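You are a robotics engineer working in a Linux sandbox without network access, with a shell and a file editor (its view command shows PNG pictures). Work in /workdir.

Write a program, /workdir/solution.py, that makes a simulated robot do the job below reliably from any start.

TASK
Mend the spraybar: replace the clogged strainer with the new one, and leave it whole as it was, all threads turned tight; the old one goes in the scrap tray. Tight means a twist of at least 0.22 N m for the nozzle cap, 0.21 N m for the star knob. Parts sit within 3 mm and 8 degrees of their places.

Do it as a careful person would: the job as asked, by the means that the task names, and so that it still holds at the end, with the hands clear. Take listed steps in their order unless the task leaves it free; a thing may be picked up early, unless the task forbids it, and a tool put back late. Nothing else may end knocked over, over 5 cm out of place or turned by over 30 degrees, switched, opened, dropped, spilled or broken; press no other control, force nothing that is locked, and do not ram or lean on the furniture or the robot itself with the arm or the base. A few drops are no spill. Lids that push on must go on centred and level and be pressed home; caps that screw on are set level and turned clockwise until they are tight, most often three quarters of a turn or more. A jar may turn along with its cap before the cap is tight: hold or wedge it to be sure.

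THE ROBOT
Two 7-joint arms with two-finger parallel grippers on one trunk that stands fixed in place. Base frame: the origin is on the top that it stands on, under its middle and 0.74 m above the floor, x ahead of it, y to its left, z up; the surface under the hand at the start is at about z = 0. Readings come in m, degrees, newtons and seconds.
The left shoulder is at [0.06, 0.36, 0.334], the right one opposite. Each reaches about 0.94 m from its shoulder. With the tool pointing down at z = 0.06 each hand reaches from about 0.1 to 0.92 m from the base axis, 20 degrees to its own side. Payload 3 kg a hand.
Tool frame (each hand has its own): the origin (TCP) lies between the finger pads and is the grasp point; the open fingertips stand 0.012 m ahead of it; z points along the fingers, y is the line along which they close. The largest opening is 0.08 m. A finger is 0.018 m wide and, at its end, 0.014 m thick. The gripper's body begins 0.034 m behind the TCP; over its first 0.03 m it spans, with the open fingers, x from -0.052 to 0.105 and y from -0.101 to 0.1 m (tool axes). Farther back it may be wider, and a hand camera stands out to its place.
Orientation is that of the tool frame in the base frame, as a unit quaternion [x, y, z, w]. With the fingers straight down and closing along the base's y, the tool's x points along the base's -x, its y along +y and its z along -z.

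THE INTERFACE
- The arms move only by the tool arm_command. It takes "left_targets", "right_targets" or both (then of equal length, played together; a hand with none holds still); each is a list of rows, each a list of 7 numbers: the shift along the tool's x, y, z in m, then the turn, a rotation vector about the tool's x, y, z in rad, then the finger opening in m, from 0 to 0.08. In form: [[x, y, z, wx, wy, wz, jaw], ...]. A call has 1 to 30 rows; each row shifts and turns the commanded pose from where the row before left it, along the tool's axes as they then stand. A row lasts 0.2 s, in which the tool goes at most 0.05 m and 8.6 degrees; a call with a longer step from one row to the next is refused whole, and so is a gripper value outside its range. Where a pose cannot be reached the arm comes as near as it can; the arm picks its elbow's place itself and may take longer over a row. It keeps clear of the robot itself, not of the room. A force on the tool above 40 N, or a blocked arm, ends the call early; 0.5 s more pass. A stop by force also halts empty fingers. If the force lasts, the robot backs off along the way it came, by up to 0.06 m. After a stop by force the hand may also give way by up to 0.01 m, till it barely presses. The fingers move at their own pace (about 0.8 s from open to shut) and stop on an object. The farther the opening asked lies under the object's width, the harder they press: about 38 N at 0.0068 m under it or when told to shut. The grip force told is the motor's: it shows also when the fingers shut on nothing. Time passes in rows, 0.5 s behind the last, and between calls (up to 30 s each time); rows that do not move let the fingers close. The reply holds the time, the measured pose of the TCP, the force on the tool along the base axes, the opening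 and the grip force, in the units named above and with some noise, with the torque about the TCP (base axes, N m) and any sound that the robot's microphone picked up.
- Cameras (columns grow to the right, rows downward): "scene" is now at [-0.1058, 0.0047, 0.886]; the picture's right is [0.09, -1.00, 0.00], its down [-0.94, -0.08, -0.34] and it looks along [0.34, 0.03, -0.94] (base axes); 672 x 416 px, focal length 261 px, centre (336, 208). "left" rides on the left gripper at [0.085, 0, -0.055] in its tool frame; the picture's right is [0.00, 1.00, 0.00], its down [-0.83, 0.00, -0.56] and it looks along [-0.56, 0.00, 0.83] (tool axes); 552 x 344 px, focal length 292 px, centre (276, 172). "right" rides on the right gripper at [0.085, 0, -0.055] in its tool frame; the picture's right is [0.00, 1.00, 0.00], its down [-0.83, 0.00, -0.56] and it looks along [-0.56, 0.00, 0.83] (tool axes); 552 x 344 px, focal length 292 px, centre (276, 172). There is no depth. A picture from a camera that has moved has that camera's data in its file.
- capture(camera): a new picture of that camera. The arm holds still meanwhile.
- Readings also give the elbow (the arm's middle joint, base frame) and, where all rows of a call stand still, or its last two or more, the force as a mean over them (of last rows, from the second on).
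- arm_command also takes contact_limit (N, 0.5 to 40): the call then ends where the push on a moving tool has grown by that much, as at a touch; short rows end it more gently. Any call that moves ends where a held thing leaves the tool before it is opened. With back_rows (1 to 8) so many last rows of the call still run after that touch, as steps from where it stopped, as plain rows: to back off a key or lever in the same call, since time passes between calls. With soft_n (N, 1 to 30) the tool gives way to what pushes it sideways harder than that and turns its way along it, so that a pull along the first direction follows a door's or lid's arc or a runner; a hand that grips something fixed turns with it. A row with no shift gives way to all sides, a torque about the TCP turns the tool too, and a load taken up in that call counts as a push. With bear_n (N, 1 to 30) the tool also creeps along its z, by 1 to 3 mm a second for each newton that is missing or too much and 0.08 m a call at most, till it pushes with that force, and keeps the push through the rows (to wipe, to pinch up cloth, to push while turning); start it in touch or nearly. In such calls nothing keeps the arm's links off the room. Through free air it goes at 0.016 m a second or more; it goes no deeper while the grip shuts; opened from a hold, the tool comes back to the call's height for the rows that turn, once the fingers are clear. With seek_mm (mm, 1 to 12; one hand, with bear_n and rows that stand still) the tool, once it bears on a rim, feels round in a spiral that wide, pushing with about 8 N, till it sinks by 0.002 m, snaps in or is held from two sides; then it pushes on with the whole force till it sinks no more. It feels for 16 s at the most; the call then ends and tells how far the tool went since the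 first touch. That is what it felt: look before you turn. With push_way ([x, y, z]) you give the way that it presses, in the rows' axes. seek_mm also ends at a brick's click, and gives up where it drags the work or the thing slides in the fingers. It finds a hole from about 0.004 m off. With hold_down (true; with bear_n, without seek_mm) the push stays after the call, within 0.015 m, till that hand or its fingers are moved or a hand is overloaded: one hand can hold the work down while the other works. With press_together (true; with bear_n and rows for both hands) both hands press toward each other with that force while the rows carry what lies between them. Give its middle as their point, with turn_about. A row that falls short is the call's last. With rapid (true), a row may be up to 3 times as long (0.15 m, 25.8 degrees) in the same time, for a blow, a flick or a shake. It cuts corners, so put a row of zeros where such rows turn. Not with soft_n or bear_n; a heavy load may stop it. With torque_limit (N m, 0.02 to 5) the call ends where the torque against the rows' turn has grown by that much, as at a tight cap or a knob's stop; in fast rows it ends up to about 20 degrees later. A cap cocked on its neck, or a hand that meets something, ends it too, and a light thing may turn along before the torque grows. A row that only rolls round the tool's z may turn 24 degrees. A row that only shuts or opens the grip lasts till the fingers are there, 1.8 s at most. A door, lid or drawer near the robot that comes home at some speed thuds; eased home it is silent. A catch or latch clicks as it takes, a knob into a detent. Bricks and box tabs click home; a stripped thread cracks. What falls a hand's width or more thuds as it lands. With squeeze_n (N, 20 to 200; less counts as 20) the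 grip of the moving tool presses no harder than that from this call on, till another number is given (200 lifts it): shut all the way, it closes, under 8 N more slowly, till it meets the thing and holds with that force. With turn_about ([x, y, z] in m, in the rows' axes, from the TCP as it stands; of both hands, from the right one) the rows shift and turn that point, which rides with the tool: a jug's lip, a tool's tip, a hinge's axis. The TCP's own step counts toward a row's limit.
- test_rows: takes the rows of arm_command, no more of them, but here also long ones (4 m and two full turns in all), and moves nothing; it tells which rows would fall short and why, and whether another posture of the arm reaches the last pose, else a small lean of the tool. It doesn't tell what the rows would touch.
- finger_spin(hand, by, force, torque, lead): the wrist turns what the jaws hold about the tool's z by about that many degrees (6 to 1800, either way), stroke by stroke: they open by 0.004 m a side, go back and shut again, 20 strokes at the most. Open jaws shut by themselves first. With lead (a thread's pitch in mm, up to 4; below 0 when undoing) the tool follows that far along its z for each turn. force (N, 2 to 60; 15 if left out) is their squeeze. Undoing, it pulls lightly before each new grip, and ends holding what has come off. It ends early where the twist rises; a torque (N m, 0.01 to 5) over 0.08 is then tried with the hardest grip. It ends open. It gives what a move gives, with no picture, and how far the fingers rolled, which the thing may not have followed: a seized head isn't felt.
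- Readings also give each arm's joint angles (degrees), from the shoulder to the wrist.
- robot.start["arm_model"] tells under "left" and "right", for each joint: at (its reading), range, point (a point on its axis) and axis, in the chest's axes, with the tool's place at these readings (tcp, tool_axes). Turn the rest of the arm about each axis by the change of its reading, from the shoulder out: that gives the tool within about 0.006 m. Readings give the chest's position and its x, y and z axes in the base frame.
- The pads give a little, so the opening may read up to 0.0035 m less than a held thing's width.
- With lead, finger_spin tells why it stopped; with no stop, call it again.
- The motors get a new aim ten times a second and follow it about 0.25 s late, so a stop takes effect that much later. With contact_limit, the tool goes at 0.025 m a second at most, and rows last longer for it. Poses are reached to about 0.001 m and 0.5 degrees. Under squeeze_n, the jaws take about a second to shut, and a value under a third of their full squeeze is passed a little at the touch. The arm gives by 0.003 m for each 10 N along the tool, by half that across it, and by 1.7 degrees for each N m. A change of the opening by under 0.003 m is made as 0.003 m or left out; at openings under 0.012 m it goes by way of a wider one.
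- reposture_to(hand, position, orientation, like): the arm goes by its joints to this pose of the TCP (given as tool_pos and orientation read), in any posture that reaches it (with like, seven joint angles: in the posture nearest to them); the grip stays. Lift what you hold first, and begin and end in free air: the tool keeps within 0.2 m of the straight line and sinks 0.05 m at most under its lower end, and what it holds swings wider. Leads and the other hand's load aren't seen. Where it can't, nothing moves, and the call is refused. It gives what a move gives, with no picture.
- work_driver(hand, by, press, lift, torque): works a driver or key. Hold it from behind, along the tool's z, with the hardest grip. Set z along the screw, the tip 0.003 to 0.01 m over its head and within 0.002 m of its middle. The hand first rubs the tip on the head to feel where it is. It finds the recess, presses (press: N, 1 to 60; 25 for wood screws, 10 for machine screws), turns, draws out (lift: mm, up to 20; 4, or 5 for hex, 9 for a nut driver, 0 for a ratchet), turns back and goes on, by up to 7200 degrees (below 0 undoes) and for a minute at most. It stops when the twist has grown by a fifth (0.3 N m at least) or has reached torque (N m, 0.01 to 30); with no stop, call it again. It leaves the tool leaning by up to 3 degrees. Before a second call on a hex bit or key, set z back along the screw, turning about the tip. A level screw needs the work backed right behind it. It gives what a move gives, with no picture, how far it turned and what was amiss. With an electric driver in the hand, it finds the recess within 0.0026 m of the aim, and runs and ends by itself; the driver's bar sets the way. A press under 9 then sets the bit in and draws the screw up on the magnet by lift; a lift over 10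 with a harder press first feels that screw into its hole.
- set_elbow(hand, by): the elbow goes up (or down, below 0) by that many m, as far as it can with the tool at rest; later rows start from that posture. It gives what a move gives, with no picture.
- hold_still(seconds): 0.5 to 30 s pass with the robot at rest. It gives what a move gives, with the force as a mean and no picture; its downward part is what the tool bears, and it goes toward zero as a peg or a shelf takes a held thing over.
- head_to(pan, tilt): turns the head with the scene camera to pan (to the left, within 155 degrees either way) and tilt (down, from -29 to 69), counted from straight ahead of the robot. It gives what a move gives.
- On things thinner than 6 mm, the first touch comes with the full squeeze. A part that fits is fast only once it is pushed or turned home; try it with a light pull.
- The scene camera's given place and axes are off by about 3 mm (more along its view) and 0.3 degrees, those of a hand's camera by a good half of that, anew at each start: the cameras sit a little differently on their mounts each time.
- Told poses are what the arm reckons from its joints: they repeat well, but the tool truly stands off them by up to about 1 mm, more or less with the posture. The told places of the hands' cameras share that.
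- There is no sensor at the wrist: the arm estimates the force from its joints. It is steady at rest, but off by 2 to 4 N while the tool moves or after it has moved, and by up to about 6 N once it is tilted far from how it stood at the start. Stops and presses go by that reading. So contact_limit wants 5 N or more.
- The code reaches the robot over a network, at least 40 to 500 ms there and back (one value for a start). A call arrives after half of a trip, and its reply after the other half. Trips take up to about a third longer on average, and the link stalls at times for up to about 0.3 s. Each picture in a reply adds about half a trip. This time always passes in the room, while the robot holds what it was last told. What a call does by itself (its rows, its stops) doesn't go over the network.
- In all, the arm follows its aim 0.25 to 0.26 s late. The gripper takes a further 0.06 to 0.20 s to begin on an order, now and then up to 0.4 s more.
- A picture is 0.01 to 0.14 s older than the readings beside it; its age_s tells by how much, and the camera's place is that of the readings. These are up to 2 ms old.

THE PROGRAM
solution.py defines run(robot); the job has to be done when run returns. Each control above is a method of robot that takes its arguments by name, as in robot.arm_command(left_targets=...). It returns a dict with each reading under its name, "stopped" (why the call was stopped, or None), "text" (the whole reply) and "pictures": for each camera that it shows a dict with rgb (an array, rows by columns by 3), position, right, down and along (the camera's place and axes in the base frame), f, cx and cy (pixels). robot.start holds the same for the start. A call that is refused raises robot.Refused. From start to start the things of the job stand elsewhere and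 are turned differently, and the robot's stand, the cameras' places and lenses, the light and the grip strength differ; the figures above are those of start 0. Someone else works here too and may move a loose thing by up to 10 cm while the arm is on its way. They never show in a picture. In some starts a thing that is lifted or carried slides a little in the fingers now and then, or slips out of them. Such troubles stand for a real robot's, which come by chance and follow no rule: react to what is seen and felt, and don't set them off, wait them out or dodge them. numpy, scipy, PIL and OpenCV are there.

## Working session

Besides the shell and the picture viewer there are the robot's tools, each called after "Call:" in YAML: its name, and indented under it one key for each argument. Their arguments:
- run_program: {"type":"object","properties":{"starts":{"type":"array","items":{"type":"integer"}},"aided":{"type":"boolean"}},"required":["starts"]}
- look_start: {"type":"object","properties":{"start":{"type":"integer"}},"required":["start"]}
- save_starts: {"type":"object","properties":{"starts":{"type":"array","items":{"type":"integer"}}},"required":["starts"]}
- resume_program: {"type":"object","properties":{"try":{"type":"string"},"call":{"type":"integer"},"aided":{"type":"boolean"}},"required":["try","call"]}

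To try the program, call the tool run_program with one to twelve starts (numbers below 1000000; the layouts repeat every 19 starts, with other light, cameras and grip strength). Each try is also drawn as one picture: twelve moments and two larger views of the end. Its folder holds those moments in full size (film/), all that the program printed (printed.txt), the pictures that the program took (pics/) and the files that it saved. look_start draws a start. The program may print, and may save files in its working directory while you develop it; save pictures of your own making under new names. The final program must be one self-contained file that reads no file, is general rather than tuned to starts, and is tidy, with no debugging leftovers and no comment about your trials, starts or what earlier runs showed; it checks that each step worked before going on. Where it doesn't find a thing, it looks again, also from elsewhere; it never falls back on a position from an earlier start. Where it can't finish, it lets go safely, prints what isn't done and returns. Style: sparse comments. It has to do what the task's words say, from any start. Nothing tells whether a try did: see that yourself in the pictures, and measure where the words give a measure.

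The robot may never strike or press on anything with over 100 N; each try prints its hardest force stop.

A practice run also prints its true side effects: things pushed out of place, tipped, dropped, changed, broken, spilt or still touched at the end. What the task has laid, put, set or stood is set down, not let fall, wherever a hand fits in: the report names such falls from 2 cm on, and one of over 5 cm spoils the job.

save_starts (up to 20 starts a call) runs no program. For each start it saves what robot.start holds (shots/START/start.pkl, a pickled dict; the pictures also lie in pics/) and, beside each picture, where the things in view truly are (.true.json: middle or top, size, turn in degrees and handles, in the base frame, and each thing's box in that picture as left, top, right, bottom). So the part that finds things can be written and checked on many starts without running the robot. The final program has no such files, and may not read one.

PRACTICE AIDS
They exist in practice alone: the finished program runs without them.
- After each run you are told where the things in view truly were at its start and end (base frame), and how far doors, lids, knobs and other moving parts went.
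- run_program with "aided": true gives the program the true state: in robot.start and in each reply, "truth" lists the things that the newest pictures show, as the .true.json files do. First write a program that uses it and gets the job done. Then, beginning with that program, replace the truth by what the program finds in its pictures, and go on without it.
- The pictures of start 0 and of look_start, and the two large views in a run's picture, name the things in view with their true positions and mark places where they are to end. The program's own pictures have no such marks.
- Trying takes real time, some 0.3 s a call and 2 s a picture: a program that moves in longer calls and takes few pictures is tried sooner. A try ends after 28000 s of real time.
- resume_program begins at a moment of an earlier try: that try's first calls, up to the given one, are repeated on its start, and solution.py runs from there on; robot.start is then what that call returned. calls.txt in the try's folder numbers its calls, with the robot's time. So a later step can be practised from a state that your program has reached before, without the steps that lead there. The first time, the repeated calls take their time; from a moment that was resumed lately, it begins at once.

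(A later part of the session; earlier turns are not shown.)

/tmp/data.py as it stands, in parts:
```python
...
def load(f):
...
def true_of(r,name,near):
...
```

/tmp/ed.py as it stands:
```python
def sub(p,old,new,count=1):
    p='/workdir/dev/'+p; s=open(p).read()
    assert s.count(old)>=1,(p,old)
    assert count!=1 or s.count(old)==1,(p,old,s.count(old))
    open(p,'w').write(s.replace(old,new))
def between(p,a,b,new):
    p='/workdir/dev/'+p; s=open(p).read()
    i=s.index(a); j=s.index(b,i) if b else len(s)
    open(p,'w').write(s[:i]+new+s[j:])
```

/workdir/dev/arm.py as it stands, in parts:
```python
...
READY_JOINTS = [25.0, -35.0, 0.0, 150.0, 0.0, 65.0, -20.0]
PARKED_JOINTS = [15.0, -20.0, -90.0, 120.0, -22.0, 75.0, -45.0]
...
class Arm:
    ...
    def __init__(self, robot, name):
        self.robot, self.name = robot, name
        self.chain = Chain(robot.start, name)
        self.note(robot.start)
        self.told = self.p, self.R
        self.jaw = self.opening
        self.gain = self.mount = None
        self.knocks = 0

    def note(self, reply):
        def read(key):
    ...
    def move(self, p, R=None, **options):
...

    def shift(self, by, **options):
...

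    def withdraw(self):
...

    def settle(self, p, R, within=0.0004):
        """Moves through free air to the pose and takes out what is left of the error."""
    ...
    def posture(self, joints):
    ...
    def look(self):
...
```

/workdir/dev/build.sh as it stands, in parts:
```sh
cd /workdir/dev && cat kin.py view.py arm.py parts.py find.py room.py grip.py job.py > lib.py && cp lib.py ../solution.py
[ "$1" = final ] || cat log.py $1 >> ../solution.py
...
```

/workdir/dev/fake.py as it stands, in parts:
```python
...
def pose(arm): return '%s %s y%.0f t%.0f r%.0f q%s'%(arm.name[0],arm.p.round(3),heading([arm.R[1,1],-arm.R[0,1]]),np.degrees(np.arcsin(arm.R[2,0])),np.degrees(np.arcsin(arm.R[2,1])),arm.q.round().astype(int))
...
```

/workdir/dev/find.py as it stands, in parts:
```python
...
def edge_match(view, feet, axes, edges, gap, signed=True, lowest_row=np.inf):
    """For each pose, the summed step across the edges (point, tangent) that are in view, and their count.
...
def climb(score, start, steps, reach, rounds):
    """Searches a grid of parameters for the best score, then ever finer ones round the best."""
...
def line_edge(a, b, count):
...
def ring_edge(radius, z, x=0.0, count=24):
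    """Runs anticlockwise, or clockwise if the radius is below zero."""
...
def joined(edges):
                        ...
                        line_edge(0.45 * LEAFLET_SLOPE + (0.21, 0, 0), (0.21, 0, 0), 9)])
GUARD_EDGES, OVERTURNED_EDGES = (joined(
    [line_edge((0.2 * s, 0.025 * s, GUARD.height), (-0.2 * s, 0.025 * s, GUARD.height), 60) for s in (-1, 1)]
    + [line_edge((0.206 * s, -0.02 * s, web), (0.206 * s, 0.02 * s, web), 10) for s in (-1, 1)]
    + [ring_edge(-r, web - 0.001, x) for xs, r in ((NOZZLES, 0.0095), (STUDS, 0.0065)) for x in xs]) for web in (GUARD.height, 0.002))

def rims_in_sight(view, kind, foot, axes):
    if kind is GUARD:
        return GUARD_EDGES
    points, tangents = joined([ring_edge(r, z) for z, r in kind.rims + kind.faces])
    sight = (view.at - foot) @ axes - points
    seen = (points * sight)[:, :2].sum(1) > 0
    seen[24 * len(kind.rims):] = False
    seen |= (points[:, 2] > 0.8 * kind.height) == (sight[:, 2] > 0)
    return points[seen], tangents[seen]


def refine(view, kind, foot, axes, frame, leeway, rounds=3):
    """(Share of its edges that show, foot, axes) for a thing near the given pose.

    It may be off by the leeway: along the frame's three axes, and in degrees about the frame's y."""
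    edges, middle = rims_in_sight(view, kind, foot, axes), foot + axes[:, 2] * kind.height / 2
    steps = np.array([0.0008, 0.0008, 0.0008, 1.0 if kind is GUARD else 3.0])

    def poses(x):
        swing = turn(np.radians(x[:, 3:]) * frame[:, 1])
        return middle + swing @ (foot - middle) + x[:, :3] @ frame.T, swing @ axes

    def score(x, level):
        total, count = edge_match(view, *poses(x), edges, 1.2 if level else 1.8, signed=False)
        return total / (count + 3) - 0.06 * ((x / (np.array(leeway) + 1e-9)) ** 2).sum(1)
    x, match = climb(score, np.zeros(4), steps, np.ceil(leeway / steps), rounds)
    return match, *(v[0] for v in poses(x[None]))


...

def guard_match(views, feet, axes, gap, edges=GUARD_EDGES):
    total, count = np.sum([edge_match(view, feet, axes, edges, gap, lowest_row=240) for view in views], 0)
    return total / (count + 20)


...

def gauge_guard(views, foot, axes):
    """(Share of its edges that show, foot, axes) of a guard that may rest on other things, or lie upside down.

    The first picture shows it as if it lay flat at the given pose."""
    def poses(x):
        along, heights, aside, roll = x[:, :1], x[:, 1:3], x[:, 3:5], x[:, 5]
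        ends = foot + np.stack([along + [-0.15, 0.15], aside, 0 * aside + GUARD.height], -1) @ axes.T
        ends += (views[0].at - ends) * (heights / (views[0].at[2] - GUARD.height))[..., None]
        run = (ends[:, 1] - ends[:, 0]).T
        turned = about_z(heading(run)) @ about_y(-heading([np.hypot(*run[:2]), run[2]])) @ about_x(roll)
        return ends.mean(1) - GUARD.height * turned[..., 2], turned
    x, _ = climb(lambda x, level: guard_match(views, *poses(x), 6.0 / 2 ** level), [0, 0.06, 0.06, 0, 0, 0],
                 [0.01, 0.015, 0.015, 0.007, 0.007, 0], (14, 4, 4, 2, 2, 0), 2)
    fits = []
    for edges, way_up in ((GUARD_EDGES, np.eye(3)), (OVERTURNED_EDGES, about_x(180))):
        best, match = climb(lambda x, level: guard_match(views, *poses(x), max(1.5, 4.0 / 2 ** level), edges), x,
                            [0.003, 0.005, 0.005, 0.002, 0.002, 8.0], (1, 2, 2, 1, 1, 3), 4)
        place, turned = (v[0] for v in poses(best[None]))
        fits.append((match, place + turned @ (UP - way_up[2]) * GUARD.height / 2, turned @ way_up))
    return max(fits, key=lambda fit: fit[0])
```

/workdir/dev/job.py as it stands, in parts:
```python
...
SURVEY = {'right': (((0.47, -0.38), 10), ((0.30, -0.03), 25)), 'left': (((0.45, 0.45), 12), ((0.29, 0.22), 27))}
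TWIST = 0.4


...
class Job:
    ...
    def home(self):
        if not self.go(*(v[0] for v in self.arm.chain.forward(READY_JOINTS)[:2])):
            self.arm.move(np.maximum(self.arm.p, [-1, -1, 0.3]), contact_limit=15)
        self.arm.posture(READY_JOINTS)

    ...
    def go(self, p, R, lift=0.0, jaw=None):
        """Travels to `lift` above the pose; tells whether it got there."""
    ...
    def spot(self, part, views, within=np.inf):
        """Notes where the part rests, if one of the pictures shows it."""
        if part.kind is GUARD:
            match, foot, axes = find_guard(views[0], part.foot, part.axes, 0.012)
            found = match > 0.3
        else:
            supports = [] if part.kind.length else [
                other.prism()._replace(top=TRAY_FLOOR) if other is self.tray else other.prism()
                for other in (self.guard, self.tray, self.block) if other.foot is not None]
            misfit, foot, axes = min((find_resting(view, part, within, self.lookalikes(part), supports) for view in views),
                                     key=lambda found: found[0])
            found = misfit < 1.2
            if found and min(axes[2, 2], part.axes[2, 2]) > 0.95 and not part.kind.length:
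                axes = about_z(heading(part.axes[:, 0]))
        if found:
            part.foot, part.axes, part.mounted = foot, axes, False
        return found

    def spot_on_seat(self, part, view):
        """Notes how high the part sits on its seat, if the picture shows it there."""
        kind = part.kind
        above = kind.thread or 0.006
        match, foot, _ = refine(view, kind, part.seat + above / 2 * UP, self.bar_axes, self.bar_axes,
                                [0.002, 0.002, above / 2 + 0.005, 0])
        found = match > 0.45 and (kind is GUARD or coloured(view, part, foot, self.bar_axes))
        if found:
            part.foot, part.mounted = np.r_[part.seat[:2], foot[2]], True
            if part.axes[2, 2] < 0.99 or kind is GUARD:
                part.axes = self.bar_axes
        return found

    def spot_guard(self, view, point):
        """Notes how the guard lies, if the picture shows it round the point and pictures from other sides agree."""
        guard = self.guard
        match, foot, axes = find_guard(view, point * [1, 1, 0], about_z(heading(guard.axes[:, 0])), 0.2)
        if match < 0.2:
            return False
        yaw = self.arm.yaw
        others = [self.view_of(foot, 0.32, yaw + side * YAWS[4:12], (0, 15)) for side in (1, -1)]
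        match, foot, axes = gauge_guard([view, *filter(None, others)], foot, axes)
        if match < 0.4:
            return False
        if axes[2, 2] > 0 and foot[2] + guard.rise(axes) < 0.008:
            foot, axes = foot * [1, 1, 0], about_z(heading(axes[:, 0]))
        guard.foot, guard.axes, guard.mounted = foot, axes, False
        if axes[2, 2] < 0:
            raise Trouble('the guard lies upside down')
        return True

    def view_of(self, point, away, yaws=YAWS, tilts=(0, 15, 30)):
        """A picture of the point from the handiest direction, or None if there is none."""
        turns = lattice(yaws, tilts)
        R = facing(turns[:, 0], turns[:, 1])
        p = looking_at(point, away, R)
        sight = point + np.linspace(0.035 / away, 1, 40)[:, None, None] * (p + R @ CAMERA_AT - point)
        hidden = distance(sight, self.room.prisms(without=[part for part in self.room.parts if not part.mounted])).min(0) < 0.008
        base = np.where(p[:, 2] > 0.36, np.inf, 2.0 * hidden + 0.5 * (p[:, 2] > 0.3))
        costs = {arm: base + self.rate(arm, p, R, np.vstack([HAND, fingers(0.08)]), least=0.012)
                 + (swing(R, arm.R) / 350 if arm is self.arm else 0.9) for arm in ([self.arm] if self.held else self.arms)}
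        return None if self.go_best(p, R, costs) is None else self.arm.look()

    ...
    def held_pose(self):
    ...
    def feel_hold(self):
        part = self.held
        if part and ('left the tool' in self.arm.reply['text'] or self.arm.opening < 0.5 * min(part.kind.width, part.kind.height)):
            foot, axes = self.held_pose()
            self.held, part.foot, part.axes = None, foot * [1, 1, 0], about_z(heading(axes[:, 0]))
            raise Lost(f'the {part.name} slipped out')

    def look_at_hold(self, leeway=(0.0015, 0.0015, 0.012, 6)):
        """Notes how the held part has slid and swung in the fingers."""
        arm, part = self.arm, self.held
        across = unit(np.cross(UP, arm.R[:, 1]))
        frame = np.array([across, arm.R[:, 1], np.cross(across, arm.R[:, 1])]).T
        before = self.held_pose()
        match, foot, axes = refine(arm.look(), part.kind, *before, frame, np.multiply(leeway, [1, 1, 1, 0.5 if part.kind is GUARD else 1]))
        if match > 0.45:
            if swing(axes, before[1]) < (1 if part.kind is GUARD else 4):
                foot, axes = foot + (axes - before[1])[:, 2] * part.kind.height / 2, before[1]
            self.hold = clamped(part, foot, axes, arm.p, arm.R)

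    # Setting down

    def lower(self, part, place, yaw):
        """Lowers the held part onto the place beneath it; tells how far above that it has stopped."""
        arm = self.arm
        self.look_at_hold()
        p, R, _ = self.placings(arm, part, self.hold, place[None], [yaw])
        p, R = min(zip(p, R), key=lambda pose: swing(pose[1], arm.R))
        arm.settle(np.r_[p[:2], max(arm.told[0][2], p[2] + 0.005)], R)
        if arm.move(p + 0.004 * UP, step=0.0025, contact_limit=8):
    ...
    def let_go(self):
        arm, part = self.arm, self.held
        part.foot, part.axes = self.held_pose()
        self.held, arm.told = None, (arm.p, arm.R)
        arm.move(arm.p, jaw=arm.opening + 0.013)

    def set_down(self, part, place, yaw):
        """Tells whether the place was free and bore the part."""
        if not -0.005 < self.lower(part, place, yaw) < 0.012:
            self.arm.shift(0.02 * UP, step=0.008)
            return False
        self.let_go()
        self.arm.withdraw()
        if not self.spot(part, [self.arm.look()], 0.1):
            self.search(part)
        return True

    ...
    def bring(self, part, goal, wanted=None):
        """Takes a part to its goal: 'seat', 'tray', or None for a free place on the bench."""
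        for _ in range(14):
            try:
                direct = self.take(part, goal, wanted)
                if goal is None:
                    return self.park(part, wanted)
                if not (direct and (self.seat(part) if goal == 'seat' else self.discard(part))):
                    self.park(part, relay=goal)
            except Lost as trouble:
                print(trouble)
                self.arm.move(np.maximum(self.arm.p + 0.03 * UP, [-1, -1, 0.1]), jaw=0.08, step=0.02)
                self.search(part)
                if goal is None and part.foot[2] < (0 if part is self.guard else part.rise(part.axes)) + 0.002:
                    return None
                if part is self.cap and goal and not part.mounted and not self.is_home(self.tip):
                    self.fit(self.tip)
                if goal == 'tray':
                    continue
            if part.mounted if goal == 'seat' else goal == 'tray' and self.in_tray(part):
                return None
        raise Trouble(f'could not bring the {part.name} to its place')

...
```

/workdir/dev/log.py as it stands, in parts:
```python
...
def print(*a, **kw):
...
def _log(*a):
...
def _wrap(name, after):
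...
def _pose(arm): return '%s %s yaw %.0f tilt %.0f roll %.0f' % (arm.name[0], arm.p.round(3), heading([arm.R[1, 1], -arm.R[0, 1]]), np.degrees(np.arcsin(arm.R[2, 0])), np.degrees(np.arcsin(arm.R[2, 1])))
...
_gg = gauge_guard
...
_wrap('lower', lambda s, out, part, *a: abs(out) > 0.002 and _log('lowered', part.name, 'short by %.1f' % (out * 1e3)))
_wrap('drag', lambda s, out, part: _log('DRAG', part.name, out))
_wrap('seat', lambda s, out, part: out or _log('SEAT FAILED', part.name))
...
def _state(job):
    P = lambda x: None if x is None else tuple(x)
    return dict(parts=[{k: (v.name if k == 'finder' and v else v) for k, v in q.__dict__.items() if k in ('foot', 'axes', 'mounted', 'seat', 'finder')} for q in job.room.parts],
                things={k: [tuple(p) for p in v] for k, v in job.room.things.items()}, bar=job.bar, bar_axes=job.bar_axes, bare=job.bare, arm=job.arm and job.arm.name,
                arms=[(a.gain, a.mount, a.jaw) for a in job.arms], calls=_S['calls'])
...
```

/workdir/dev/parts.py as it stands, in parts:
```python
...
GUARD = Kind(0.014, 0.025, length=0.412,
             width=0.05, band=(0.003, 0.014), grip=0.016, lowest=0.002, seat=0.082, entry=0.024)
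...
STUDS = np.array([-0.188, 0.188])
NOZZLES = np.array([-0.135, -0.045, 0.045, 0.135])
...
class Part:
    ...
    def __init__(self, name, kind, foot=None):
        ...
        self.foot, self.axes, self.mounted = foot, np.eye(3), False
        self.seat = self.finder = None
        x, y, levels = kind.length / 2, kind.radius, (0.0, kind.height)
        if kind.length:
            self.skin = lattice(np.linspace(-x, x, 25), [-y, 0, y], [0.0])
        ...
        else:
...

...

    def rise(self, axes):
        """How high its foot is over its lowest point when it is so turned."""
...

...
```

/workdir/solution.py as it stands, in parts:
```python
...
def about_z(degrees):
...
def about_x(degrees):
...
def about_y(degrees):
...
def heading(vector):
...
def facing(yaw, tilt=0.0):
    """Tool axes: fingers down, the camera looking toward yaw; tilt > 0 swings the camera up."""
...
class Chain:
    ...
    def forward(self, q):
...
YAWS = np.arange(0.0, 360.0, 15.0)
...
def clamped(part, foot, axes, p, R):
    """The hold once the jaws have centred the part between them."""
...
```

```bash
cd /workdir; export OMP_NUM_THREADS=1; python - <<'E'
exec(open('/tmp/ed.py').read())
between('find.py','def guard_match(',None,'''def guard_match(views, edges, feet, axes, gap):
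    total, count = np.sum([edge_match(view, feet, axes, edges, gap, lowest_row=240) for view in views], 0)
    return total / (count + 20)


def find_guard(view, edges, foot, axes, within):
    """(Share of its edges that show, foot, axes) of the guard, shifted and turned in its own plane."""
    scale = np.linalg.norm(foot - view.at) / view.f
    step = max(within / 14, 1.5 * scale)

    def poses(x):
        return foot + (x * [1, 1, 0]) @ axes.T, axes @ about_z(x[:, 2])
    x, match = climb(lambda x, level: guard_match([view], edges, *poses(x), max(1.5, 0.8 * step / scale / 2 ** level)),
                     np.zeros(3), [step, step, np.degrees(step / 0.15)], (int(within / step) + 1,) * 3, 5)
    return match, *(v[0] for v in poses(x[None]))


def gauge_guard(views, edges, foot, axes):
    """The same for a guard that may rest on other things; the first picture shows it as if it lay flat at the given pose."""
    def poses(x):
        along, heights, aside, roll = x[:, :1], x[:, 1:3], x[:, 3:5], x[:, 5]
        ends = foot + np.stack([along + [-0.15, 0.15], aside, 0 * aside + GUARD.height], -1) @ axes.T
        ends += (views[0].at - ends) * (heights / (views[0].at[2] - GUARD.height))[..., None]
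        run = (ends[:, 1] - ends[:, 0]).T
        turned = about_z(heading(run)) @ about_y(-heading([np.hypot(*run[:2]), run[2]])) @ about_x(roll)
        return ends.mean(1) - GUARD.height * turned[..., 2], turned
    sparse = [column[::3] for column in edges]
    x, _ = climb(lambda x, level: guard_match(views, sparse, *poses(x), 6.0 / 2 ** level), [0, 0.06, 0.06, 0, 0, 0],
                 [0.01, 0.015, 0.015, 0.007, 0.007, 0], (22, 4, 4, 2, 2, 0), 2)
    x, match = climb(lambda x, level: guard_match(views, edges, *poses(x), max(1.5, 4.0 / 2 ** level)), x,
                     [0.003, 0.005, 0.005, 0.002, 0.002, 8.0], (1, 2, 2, 1, 1, 3), 4)
    return match, *(v[0] for v in poses(x[None]))
''')
between('find.py','GUARD_EDGES, OVERTURNED_EDGES = ','def rims_in_sight','''# By whether the guard lies upside down, with its holes at the bottom.
GUARD_EDGES = {overturned: joined(
    [line_edge((0.2 * s, 0.025 * s, GUARD.height), (-0.2 * s, 0.025 * s, GUARD.height), 60) for s in (-1, 1)]
    + [line_edge((0.206 * s, -0.02 * s, web), (0.206 * s, 0.02 * s, web), 10) for s in (-1, 1)]
    + [ring_edge(-r, web - 0.001, x) for xs, r in ((NOZZLES, 0.0095), (STUDS, 0.0065)) for x in xs])
    for overturned, web in ((False, GUARD.height), (True, 0.002))}


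''')
sub('find.py','''def rims_in_sight(view, kind, foot, axes):
    if kind is GUARD:
        return GUARD_EDGES
''','''def rims_in_sight(view, part, foot, axes):
    kind = part.kind
    if kind is GUARD:
        return GUARD_EDGES[part.overturned]
''')
sub('find.py','def refine(view, kind, foot','def refine(view, part, foot')
sub('find.py','''    edges, middle = rims_in_sight(view, kind, foot, axes), foot + axes[:, 2] * kind.height / 2
    steps = np.array([0.0008, 0.0008, 0.0008, 1.0 if kind is GUARD else 3.0])''','''    edges, middle = rims_in_sight(view, part, foot, axes), foot + axes[:, 2] * part.kind.height / 2
    steps = np.array([0.0008, 0.0008, 0.0008, 1.0 if part.kind is GUARD else 3.0])''')
sub('find.py','refine(view, kind, ','refine(view, part, ',2)
sub('job.py','refine(view, kind, ','refine(view, part, ')
sub('job.py','refine(arm.look(), part.kind, ','refine(arm.look(), part, ')
sub('parts.py','''        self.seat = self.finder = None
''','''        self.seat = self.finder = None
        self.overturned = False
''')
sub('parts.py','''    def rise(self, axes):''','''    def flatten(self):
        self.foot, self.axes = self.foot * [1, 1, 0], about_z(heading(self.axes[:, 0]))

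    def rise(self, axes):''')
sub('job.py','''find_guard(views[0], part.foot, part.axes, 0.012)
            found = match > 0.3''','''find_guard(views[0], GUARD_EDGES[part.overturned], part.foot, part.axes, 0.012)
            found = match > 0.53''')
between('job.py','        match, foot, axes = find_guard(view, point','    def view_of(self','''        match, foot, axes = find_guard(view, GUARD_EDGES[False], point * [1, 1, 0], about_z(heading(guard.axes[:, 0])), 0.2)
        if match < 0.2:
            return False
        yaw = self.arm.yaw
        views = [view, *filter(None, (self.view_of(foot, 0.32, yaw + side * YAWS[4:12], (0, 15)) for side in (1, -1)))]
        fits = {overturned: gauge_guard(views, edges, foot, axes) for overturned, edges in GUARD_EDGES.items()}
        overturned = fits[True][0] > fits[False][0]
        match, foot, axes = fits[overturned]
        if match < 0.78:
            return False
        guard.foot, guard.axes, guard.mounted, guard.overturned = foot, axes, False, overturned
        if foot[2] + guard.rise(axes) < 0.008:
            guard.flatten()
        return True

''')
sub('job.py','''            foot, axes = self.held_pose()
            self.held, part.foot, part.axes = None, foot * [1, 1, 0], about_z(heading(axes[:, 0]))
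''','''            part.foot, part.axes = self.held_pose()
            part.flatten()
            self.held = None
''')
sub('job.py','''        self.let_go()
        self.arm.withdraw()
        if not self.spot(''','''        self.let_go()
        self.arm.withdraw()
        if part is self.guard:
            part.flatten()
        if not self.spot(''')
sub('job.py','''    # Setting down
''','''    def turn_over(self, part):
        """Passes the held guard to the other hand, which takes it from its far side."""
        giver = self.arm
        taker = self.arms[giver is self.arms[0]]
        self.home()
        taker.posture(READY_JOINTS)
        R = {arm: about_x(-90 * arm.chain.side) @ facing(0) for arm in self.arms}
        arrived = giver.move(MEETING, R[giver], step=0.02)
        self.feel_hold()
        self.look_at_hold()
        foot, axes = self.held_pose()
        foot, axes = foot + GUARD.height * axes[:, 2], axes @ about_x(180)
        p = foot + GUARD.grip * axes[:, 2] + (giver.p[0] - foot[0] - 0.028) * axes[:, 0] / axes[0, 0]
        if arrived and taker.move(p + 0.05 * axes[:, 2], R[taker], step=0.02, jaw=0.075) and taker.move(p, step=0.004, contact_limit=10):
            taker.settle(p, R[taker])
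            taker.move(p, jaw=0.0, squeeze_n=40)
            if abs(taker.opening - GUARD.width) < 0.004:
                giver.move(giver.told[0], jaw=0.075)
                giver, taker = taker, giver
                self.arm, self.hold, part.overturned = giver, clamped(part, foot, axes, giver.p, giver.R), False
        taker.move(taker.told[0], jaw=0.075)
        taker.shift(-0.06 * taker.R[:, 2], step=0.01)
        for arm in (taker, giver):
            arm.move(*arm.ready, step=0.02)
        taker.posture(PARKED_JOINTS)
        self.feel_hold()
        giver.posture(READY_JOINTS)

    # Setting down
''')
sub('job.py',"TWIST = 0.4\n","MEETING = np.array([0.42, 0.0, 0.41])\nTWIST = 0.4\n")
sub('job.py',"self.go(*(v[0] for v in self.arm.chain.forward(READY_JOINTS)[:2]))","self.go(*self.arm.ready)")
sub('arm.py',"        self.note(robot.start)\n","        self.ready = [v[0] for v in self.chain.forward(READY_JOINTS)[:2]]\n        self.note(robot.start)\n")
sub('job.py','''                if not (direct and (self.seat''','''                if direct and part.overturned:
                    self.turn_over(part)
                if not (direct and not part.overturned and (self.seat''')
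sub('log.py',"def gauge_guard(views, foot, axes):\n    r = _gg(views, foot, axes)","def gauge_guard(views, edges, foot, axes):\n    r = _gg(views, edges, foot, axes)")
sub('log.py',"_wrap('drag'","_wrap('turn_over', lambda s, out, part: _log('TURNED OVER', not part.overturned, _pose(s.arm), s.arm.opening))\n_wrap('drag'")
sub('log.py',"in ('foot', 'axes', 'mounted', 'seat', 'finder')","in ('foot', 'axes', 'mounted', 'seat', 'finder', 'overturned')")
E
cat > dev/x_guard.py <<'E'
DROP = {3: 1.0}
_steps0 = _steps
def _steps(job):
    s = _steps0(job)
    return s[:4] + [s[10]]
E
sh dev/build.sh x_guard.py;  cat >> solution.py <<'E'
RESUME=('034_start9',3)
_r0=_restore
def _restore(job, st):
    _r0(job, st); job.rng.random(); 
E
cat > /tmp/g7.py <<'E'
exec(open('/tmp/data.py').read())
import time
for run,calls in (('034_start4',(341,344,347)),('034_start3',(348,352,355)),('034_start9',(143,146,149)),('034_start1',(151,154,157))):
    fs=sorted(glob.glob(f'runs/{run}/s*_view_of.pkl'),key=lambda f:int(f.split('/s')[-1].split('_')[0]))
    k=[i for i,f in enumerate(fs) if f'/s{calls[2]}_' in f][0]
    L=[load(f) for f in fs[k-2:k+1]]; views=[l[2] for l in L]; s=L[0][1]; foot,axes=s['parts']['guard'][:2]
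    t=time.time(); m,foot,axes=find_guard(views[0],GUARD_EDGES[False],foot,axes,.2)
    for o,e in GUARD_EDGES.items():
        m,f,a=gauge_guard(views,e,foot,axes); print(run,o,round(m,2),(f*1e3).round(),a[2])
    print(time.time()-t,true_of(L[2][0],'guard',foot))
E
python /tmp/g7.py; grep -a "STEP 3" runs/034_start9/log.txt
```

```text
034_start4 False 0.75 [ 510. -129.   -8.] [ 0.   -0.34  0.94]
034_start4 True 0.87 [ 504. -129.    2.] [ 0.01 -0.02  1.  ]
12.624968528747559 {'name': 'nozzle guard', 'centre': [0.504, -0.127, 0.007], 'size': [0.412, 0.05, 0.013], 'yaw': -95.0, 'tilt': 180, 'foot_top_z': [0.0, 0.013]}
034_start3 False 0.93 [ 453. -297.    2.] [0.   0.02 1.  ]
034_start3 True 0.82 [ 452. -297.   12.] [0.   0.1  0.99]
12.72541856765747 {'name': 'nozzle guard', 'centre': [0.454, -0.296, 0.007], 'size': [0.412, 0.05, 0.013], 'yaw': -87.0, 'tilt': 0, 'foot_top_z': [0.0, 0.013]}
034_start9 False 0.85 [404. -77.  -8.] [ 0.   -0.26  0.97]
034_start9 True 0.92 [400. -79.   2.] [ 0.01 -0.02  1.  ]
12.677459478378296 {'name': 'nozzle guard', 'centre': [0.4, -0.079, 0.007], 'size': [0.412, 0.05, 0.013], 'yaw': -64.0, 'tilt': 180, 'foot_top_z': [0.0, 0.013]}
034_start1 False 0.68 [ 183. -191.   11.] [-0.08 -0.26  0.96]
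034_start1 True 0.9 [ 180. -191.   22.] [-0.08 -0.09  0.99]
12.455587148666382 {'name': 'nozzle guard', 'centre': [0.179, -0.192, 0.026], 'size': [0.412, 0.05, 0.013], 'yaw': -52.0, 'tilt': 172, 'foot_top_z': [0.0, 0.052]}
[120  530] == STEP 3 take off the guard
```

```bash
cd /workdir && ls && ls dev && wc -l dev/*.py && cat dev/build.sh && ls /tmp/*.py /tmp/*.sh
```

```text
dev
pics
runs
shots
solution.py
start0
arm.py
build.sh
fake.py
find.py
grip.py
job.py
kin.py
layouts.py
lib.py
log.py
mont.py
ortho.py
ov.py
parts.py
room.py
view.py
x_drop.py
x_guard.py
x_res.py
   140 dev/arm.py
    80 dev/fake.py
   247 dev/find.py
   100 dev/grip.py
   771 dev/job.py
   123 dev/kin.py
    12 dev/layouts.py
  1726 dev/lib.py
   105 dev/log.py
    11 dev/mont.py
    17 dev/ortho.py
    16 dev/ov.py
   127 dev/parts.py
   138 dev/room.py
    80 dev/view.py
    10 dev/x_drop.py
     5 dev/x_guard.py
     2 dev/x_res.py
  3710 total
cd /workdir/dev && cat kin.py view.py arm.py parts.py find.py room.py grip.py job.py > lib.py && cp lib.py ../solution.py
[ "$1" = final ] || cat log.py $1 >> ../solution.py
python -m pyflakes lib.py 2>/dev/null; python -c "import lib"
/tmp/c1.py
/tmp/data.py
/tmp/draw.py
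/tmp/ed.py
/tmp/g.py
/tmp/g2.py
/tmp/g3.py
/tmp/g5.py
/tmp/g6.py
/tmp/g7.py
/tmp/h.py
/tmp/h1.py
/tmp/i1.py
/tmp/i2.py
/tmp/i3.py
/tmp/i4.py
/tmp/job_022.py
/tmp/k1.py
/tmp/k2.py
/tmp/k3.py
/tmp/k4.py
/tmp/lg.sh
/tmp/m.py
/tmp/o.py
/tmp/odd.sh
/tmp/probe.py
/tmp/reg.py
/tmp/res.sh
/tmp/rings.py
/tmp/st.py
/tmp/sum.py
/tmp/t.py
/tmp/t1.py
/tmp/t2.py
/tmp/t3.py
/tmp/t4.py
/tmp/t5.py
/tmp/t6.py
/tmp/t7.py
/tmp/t8.py
/tmp/v.py
/tmp/where.py
/tmp/z.py
```

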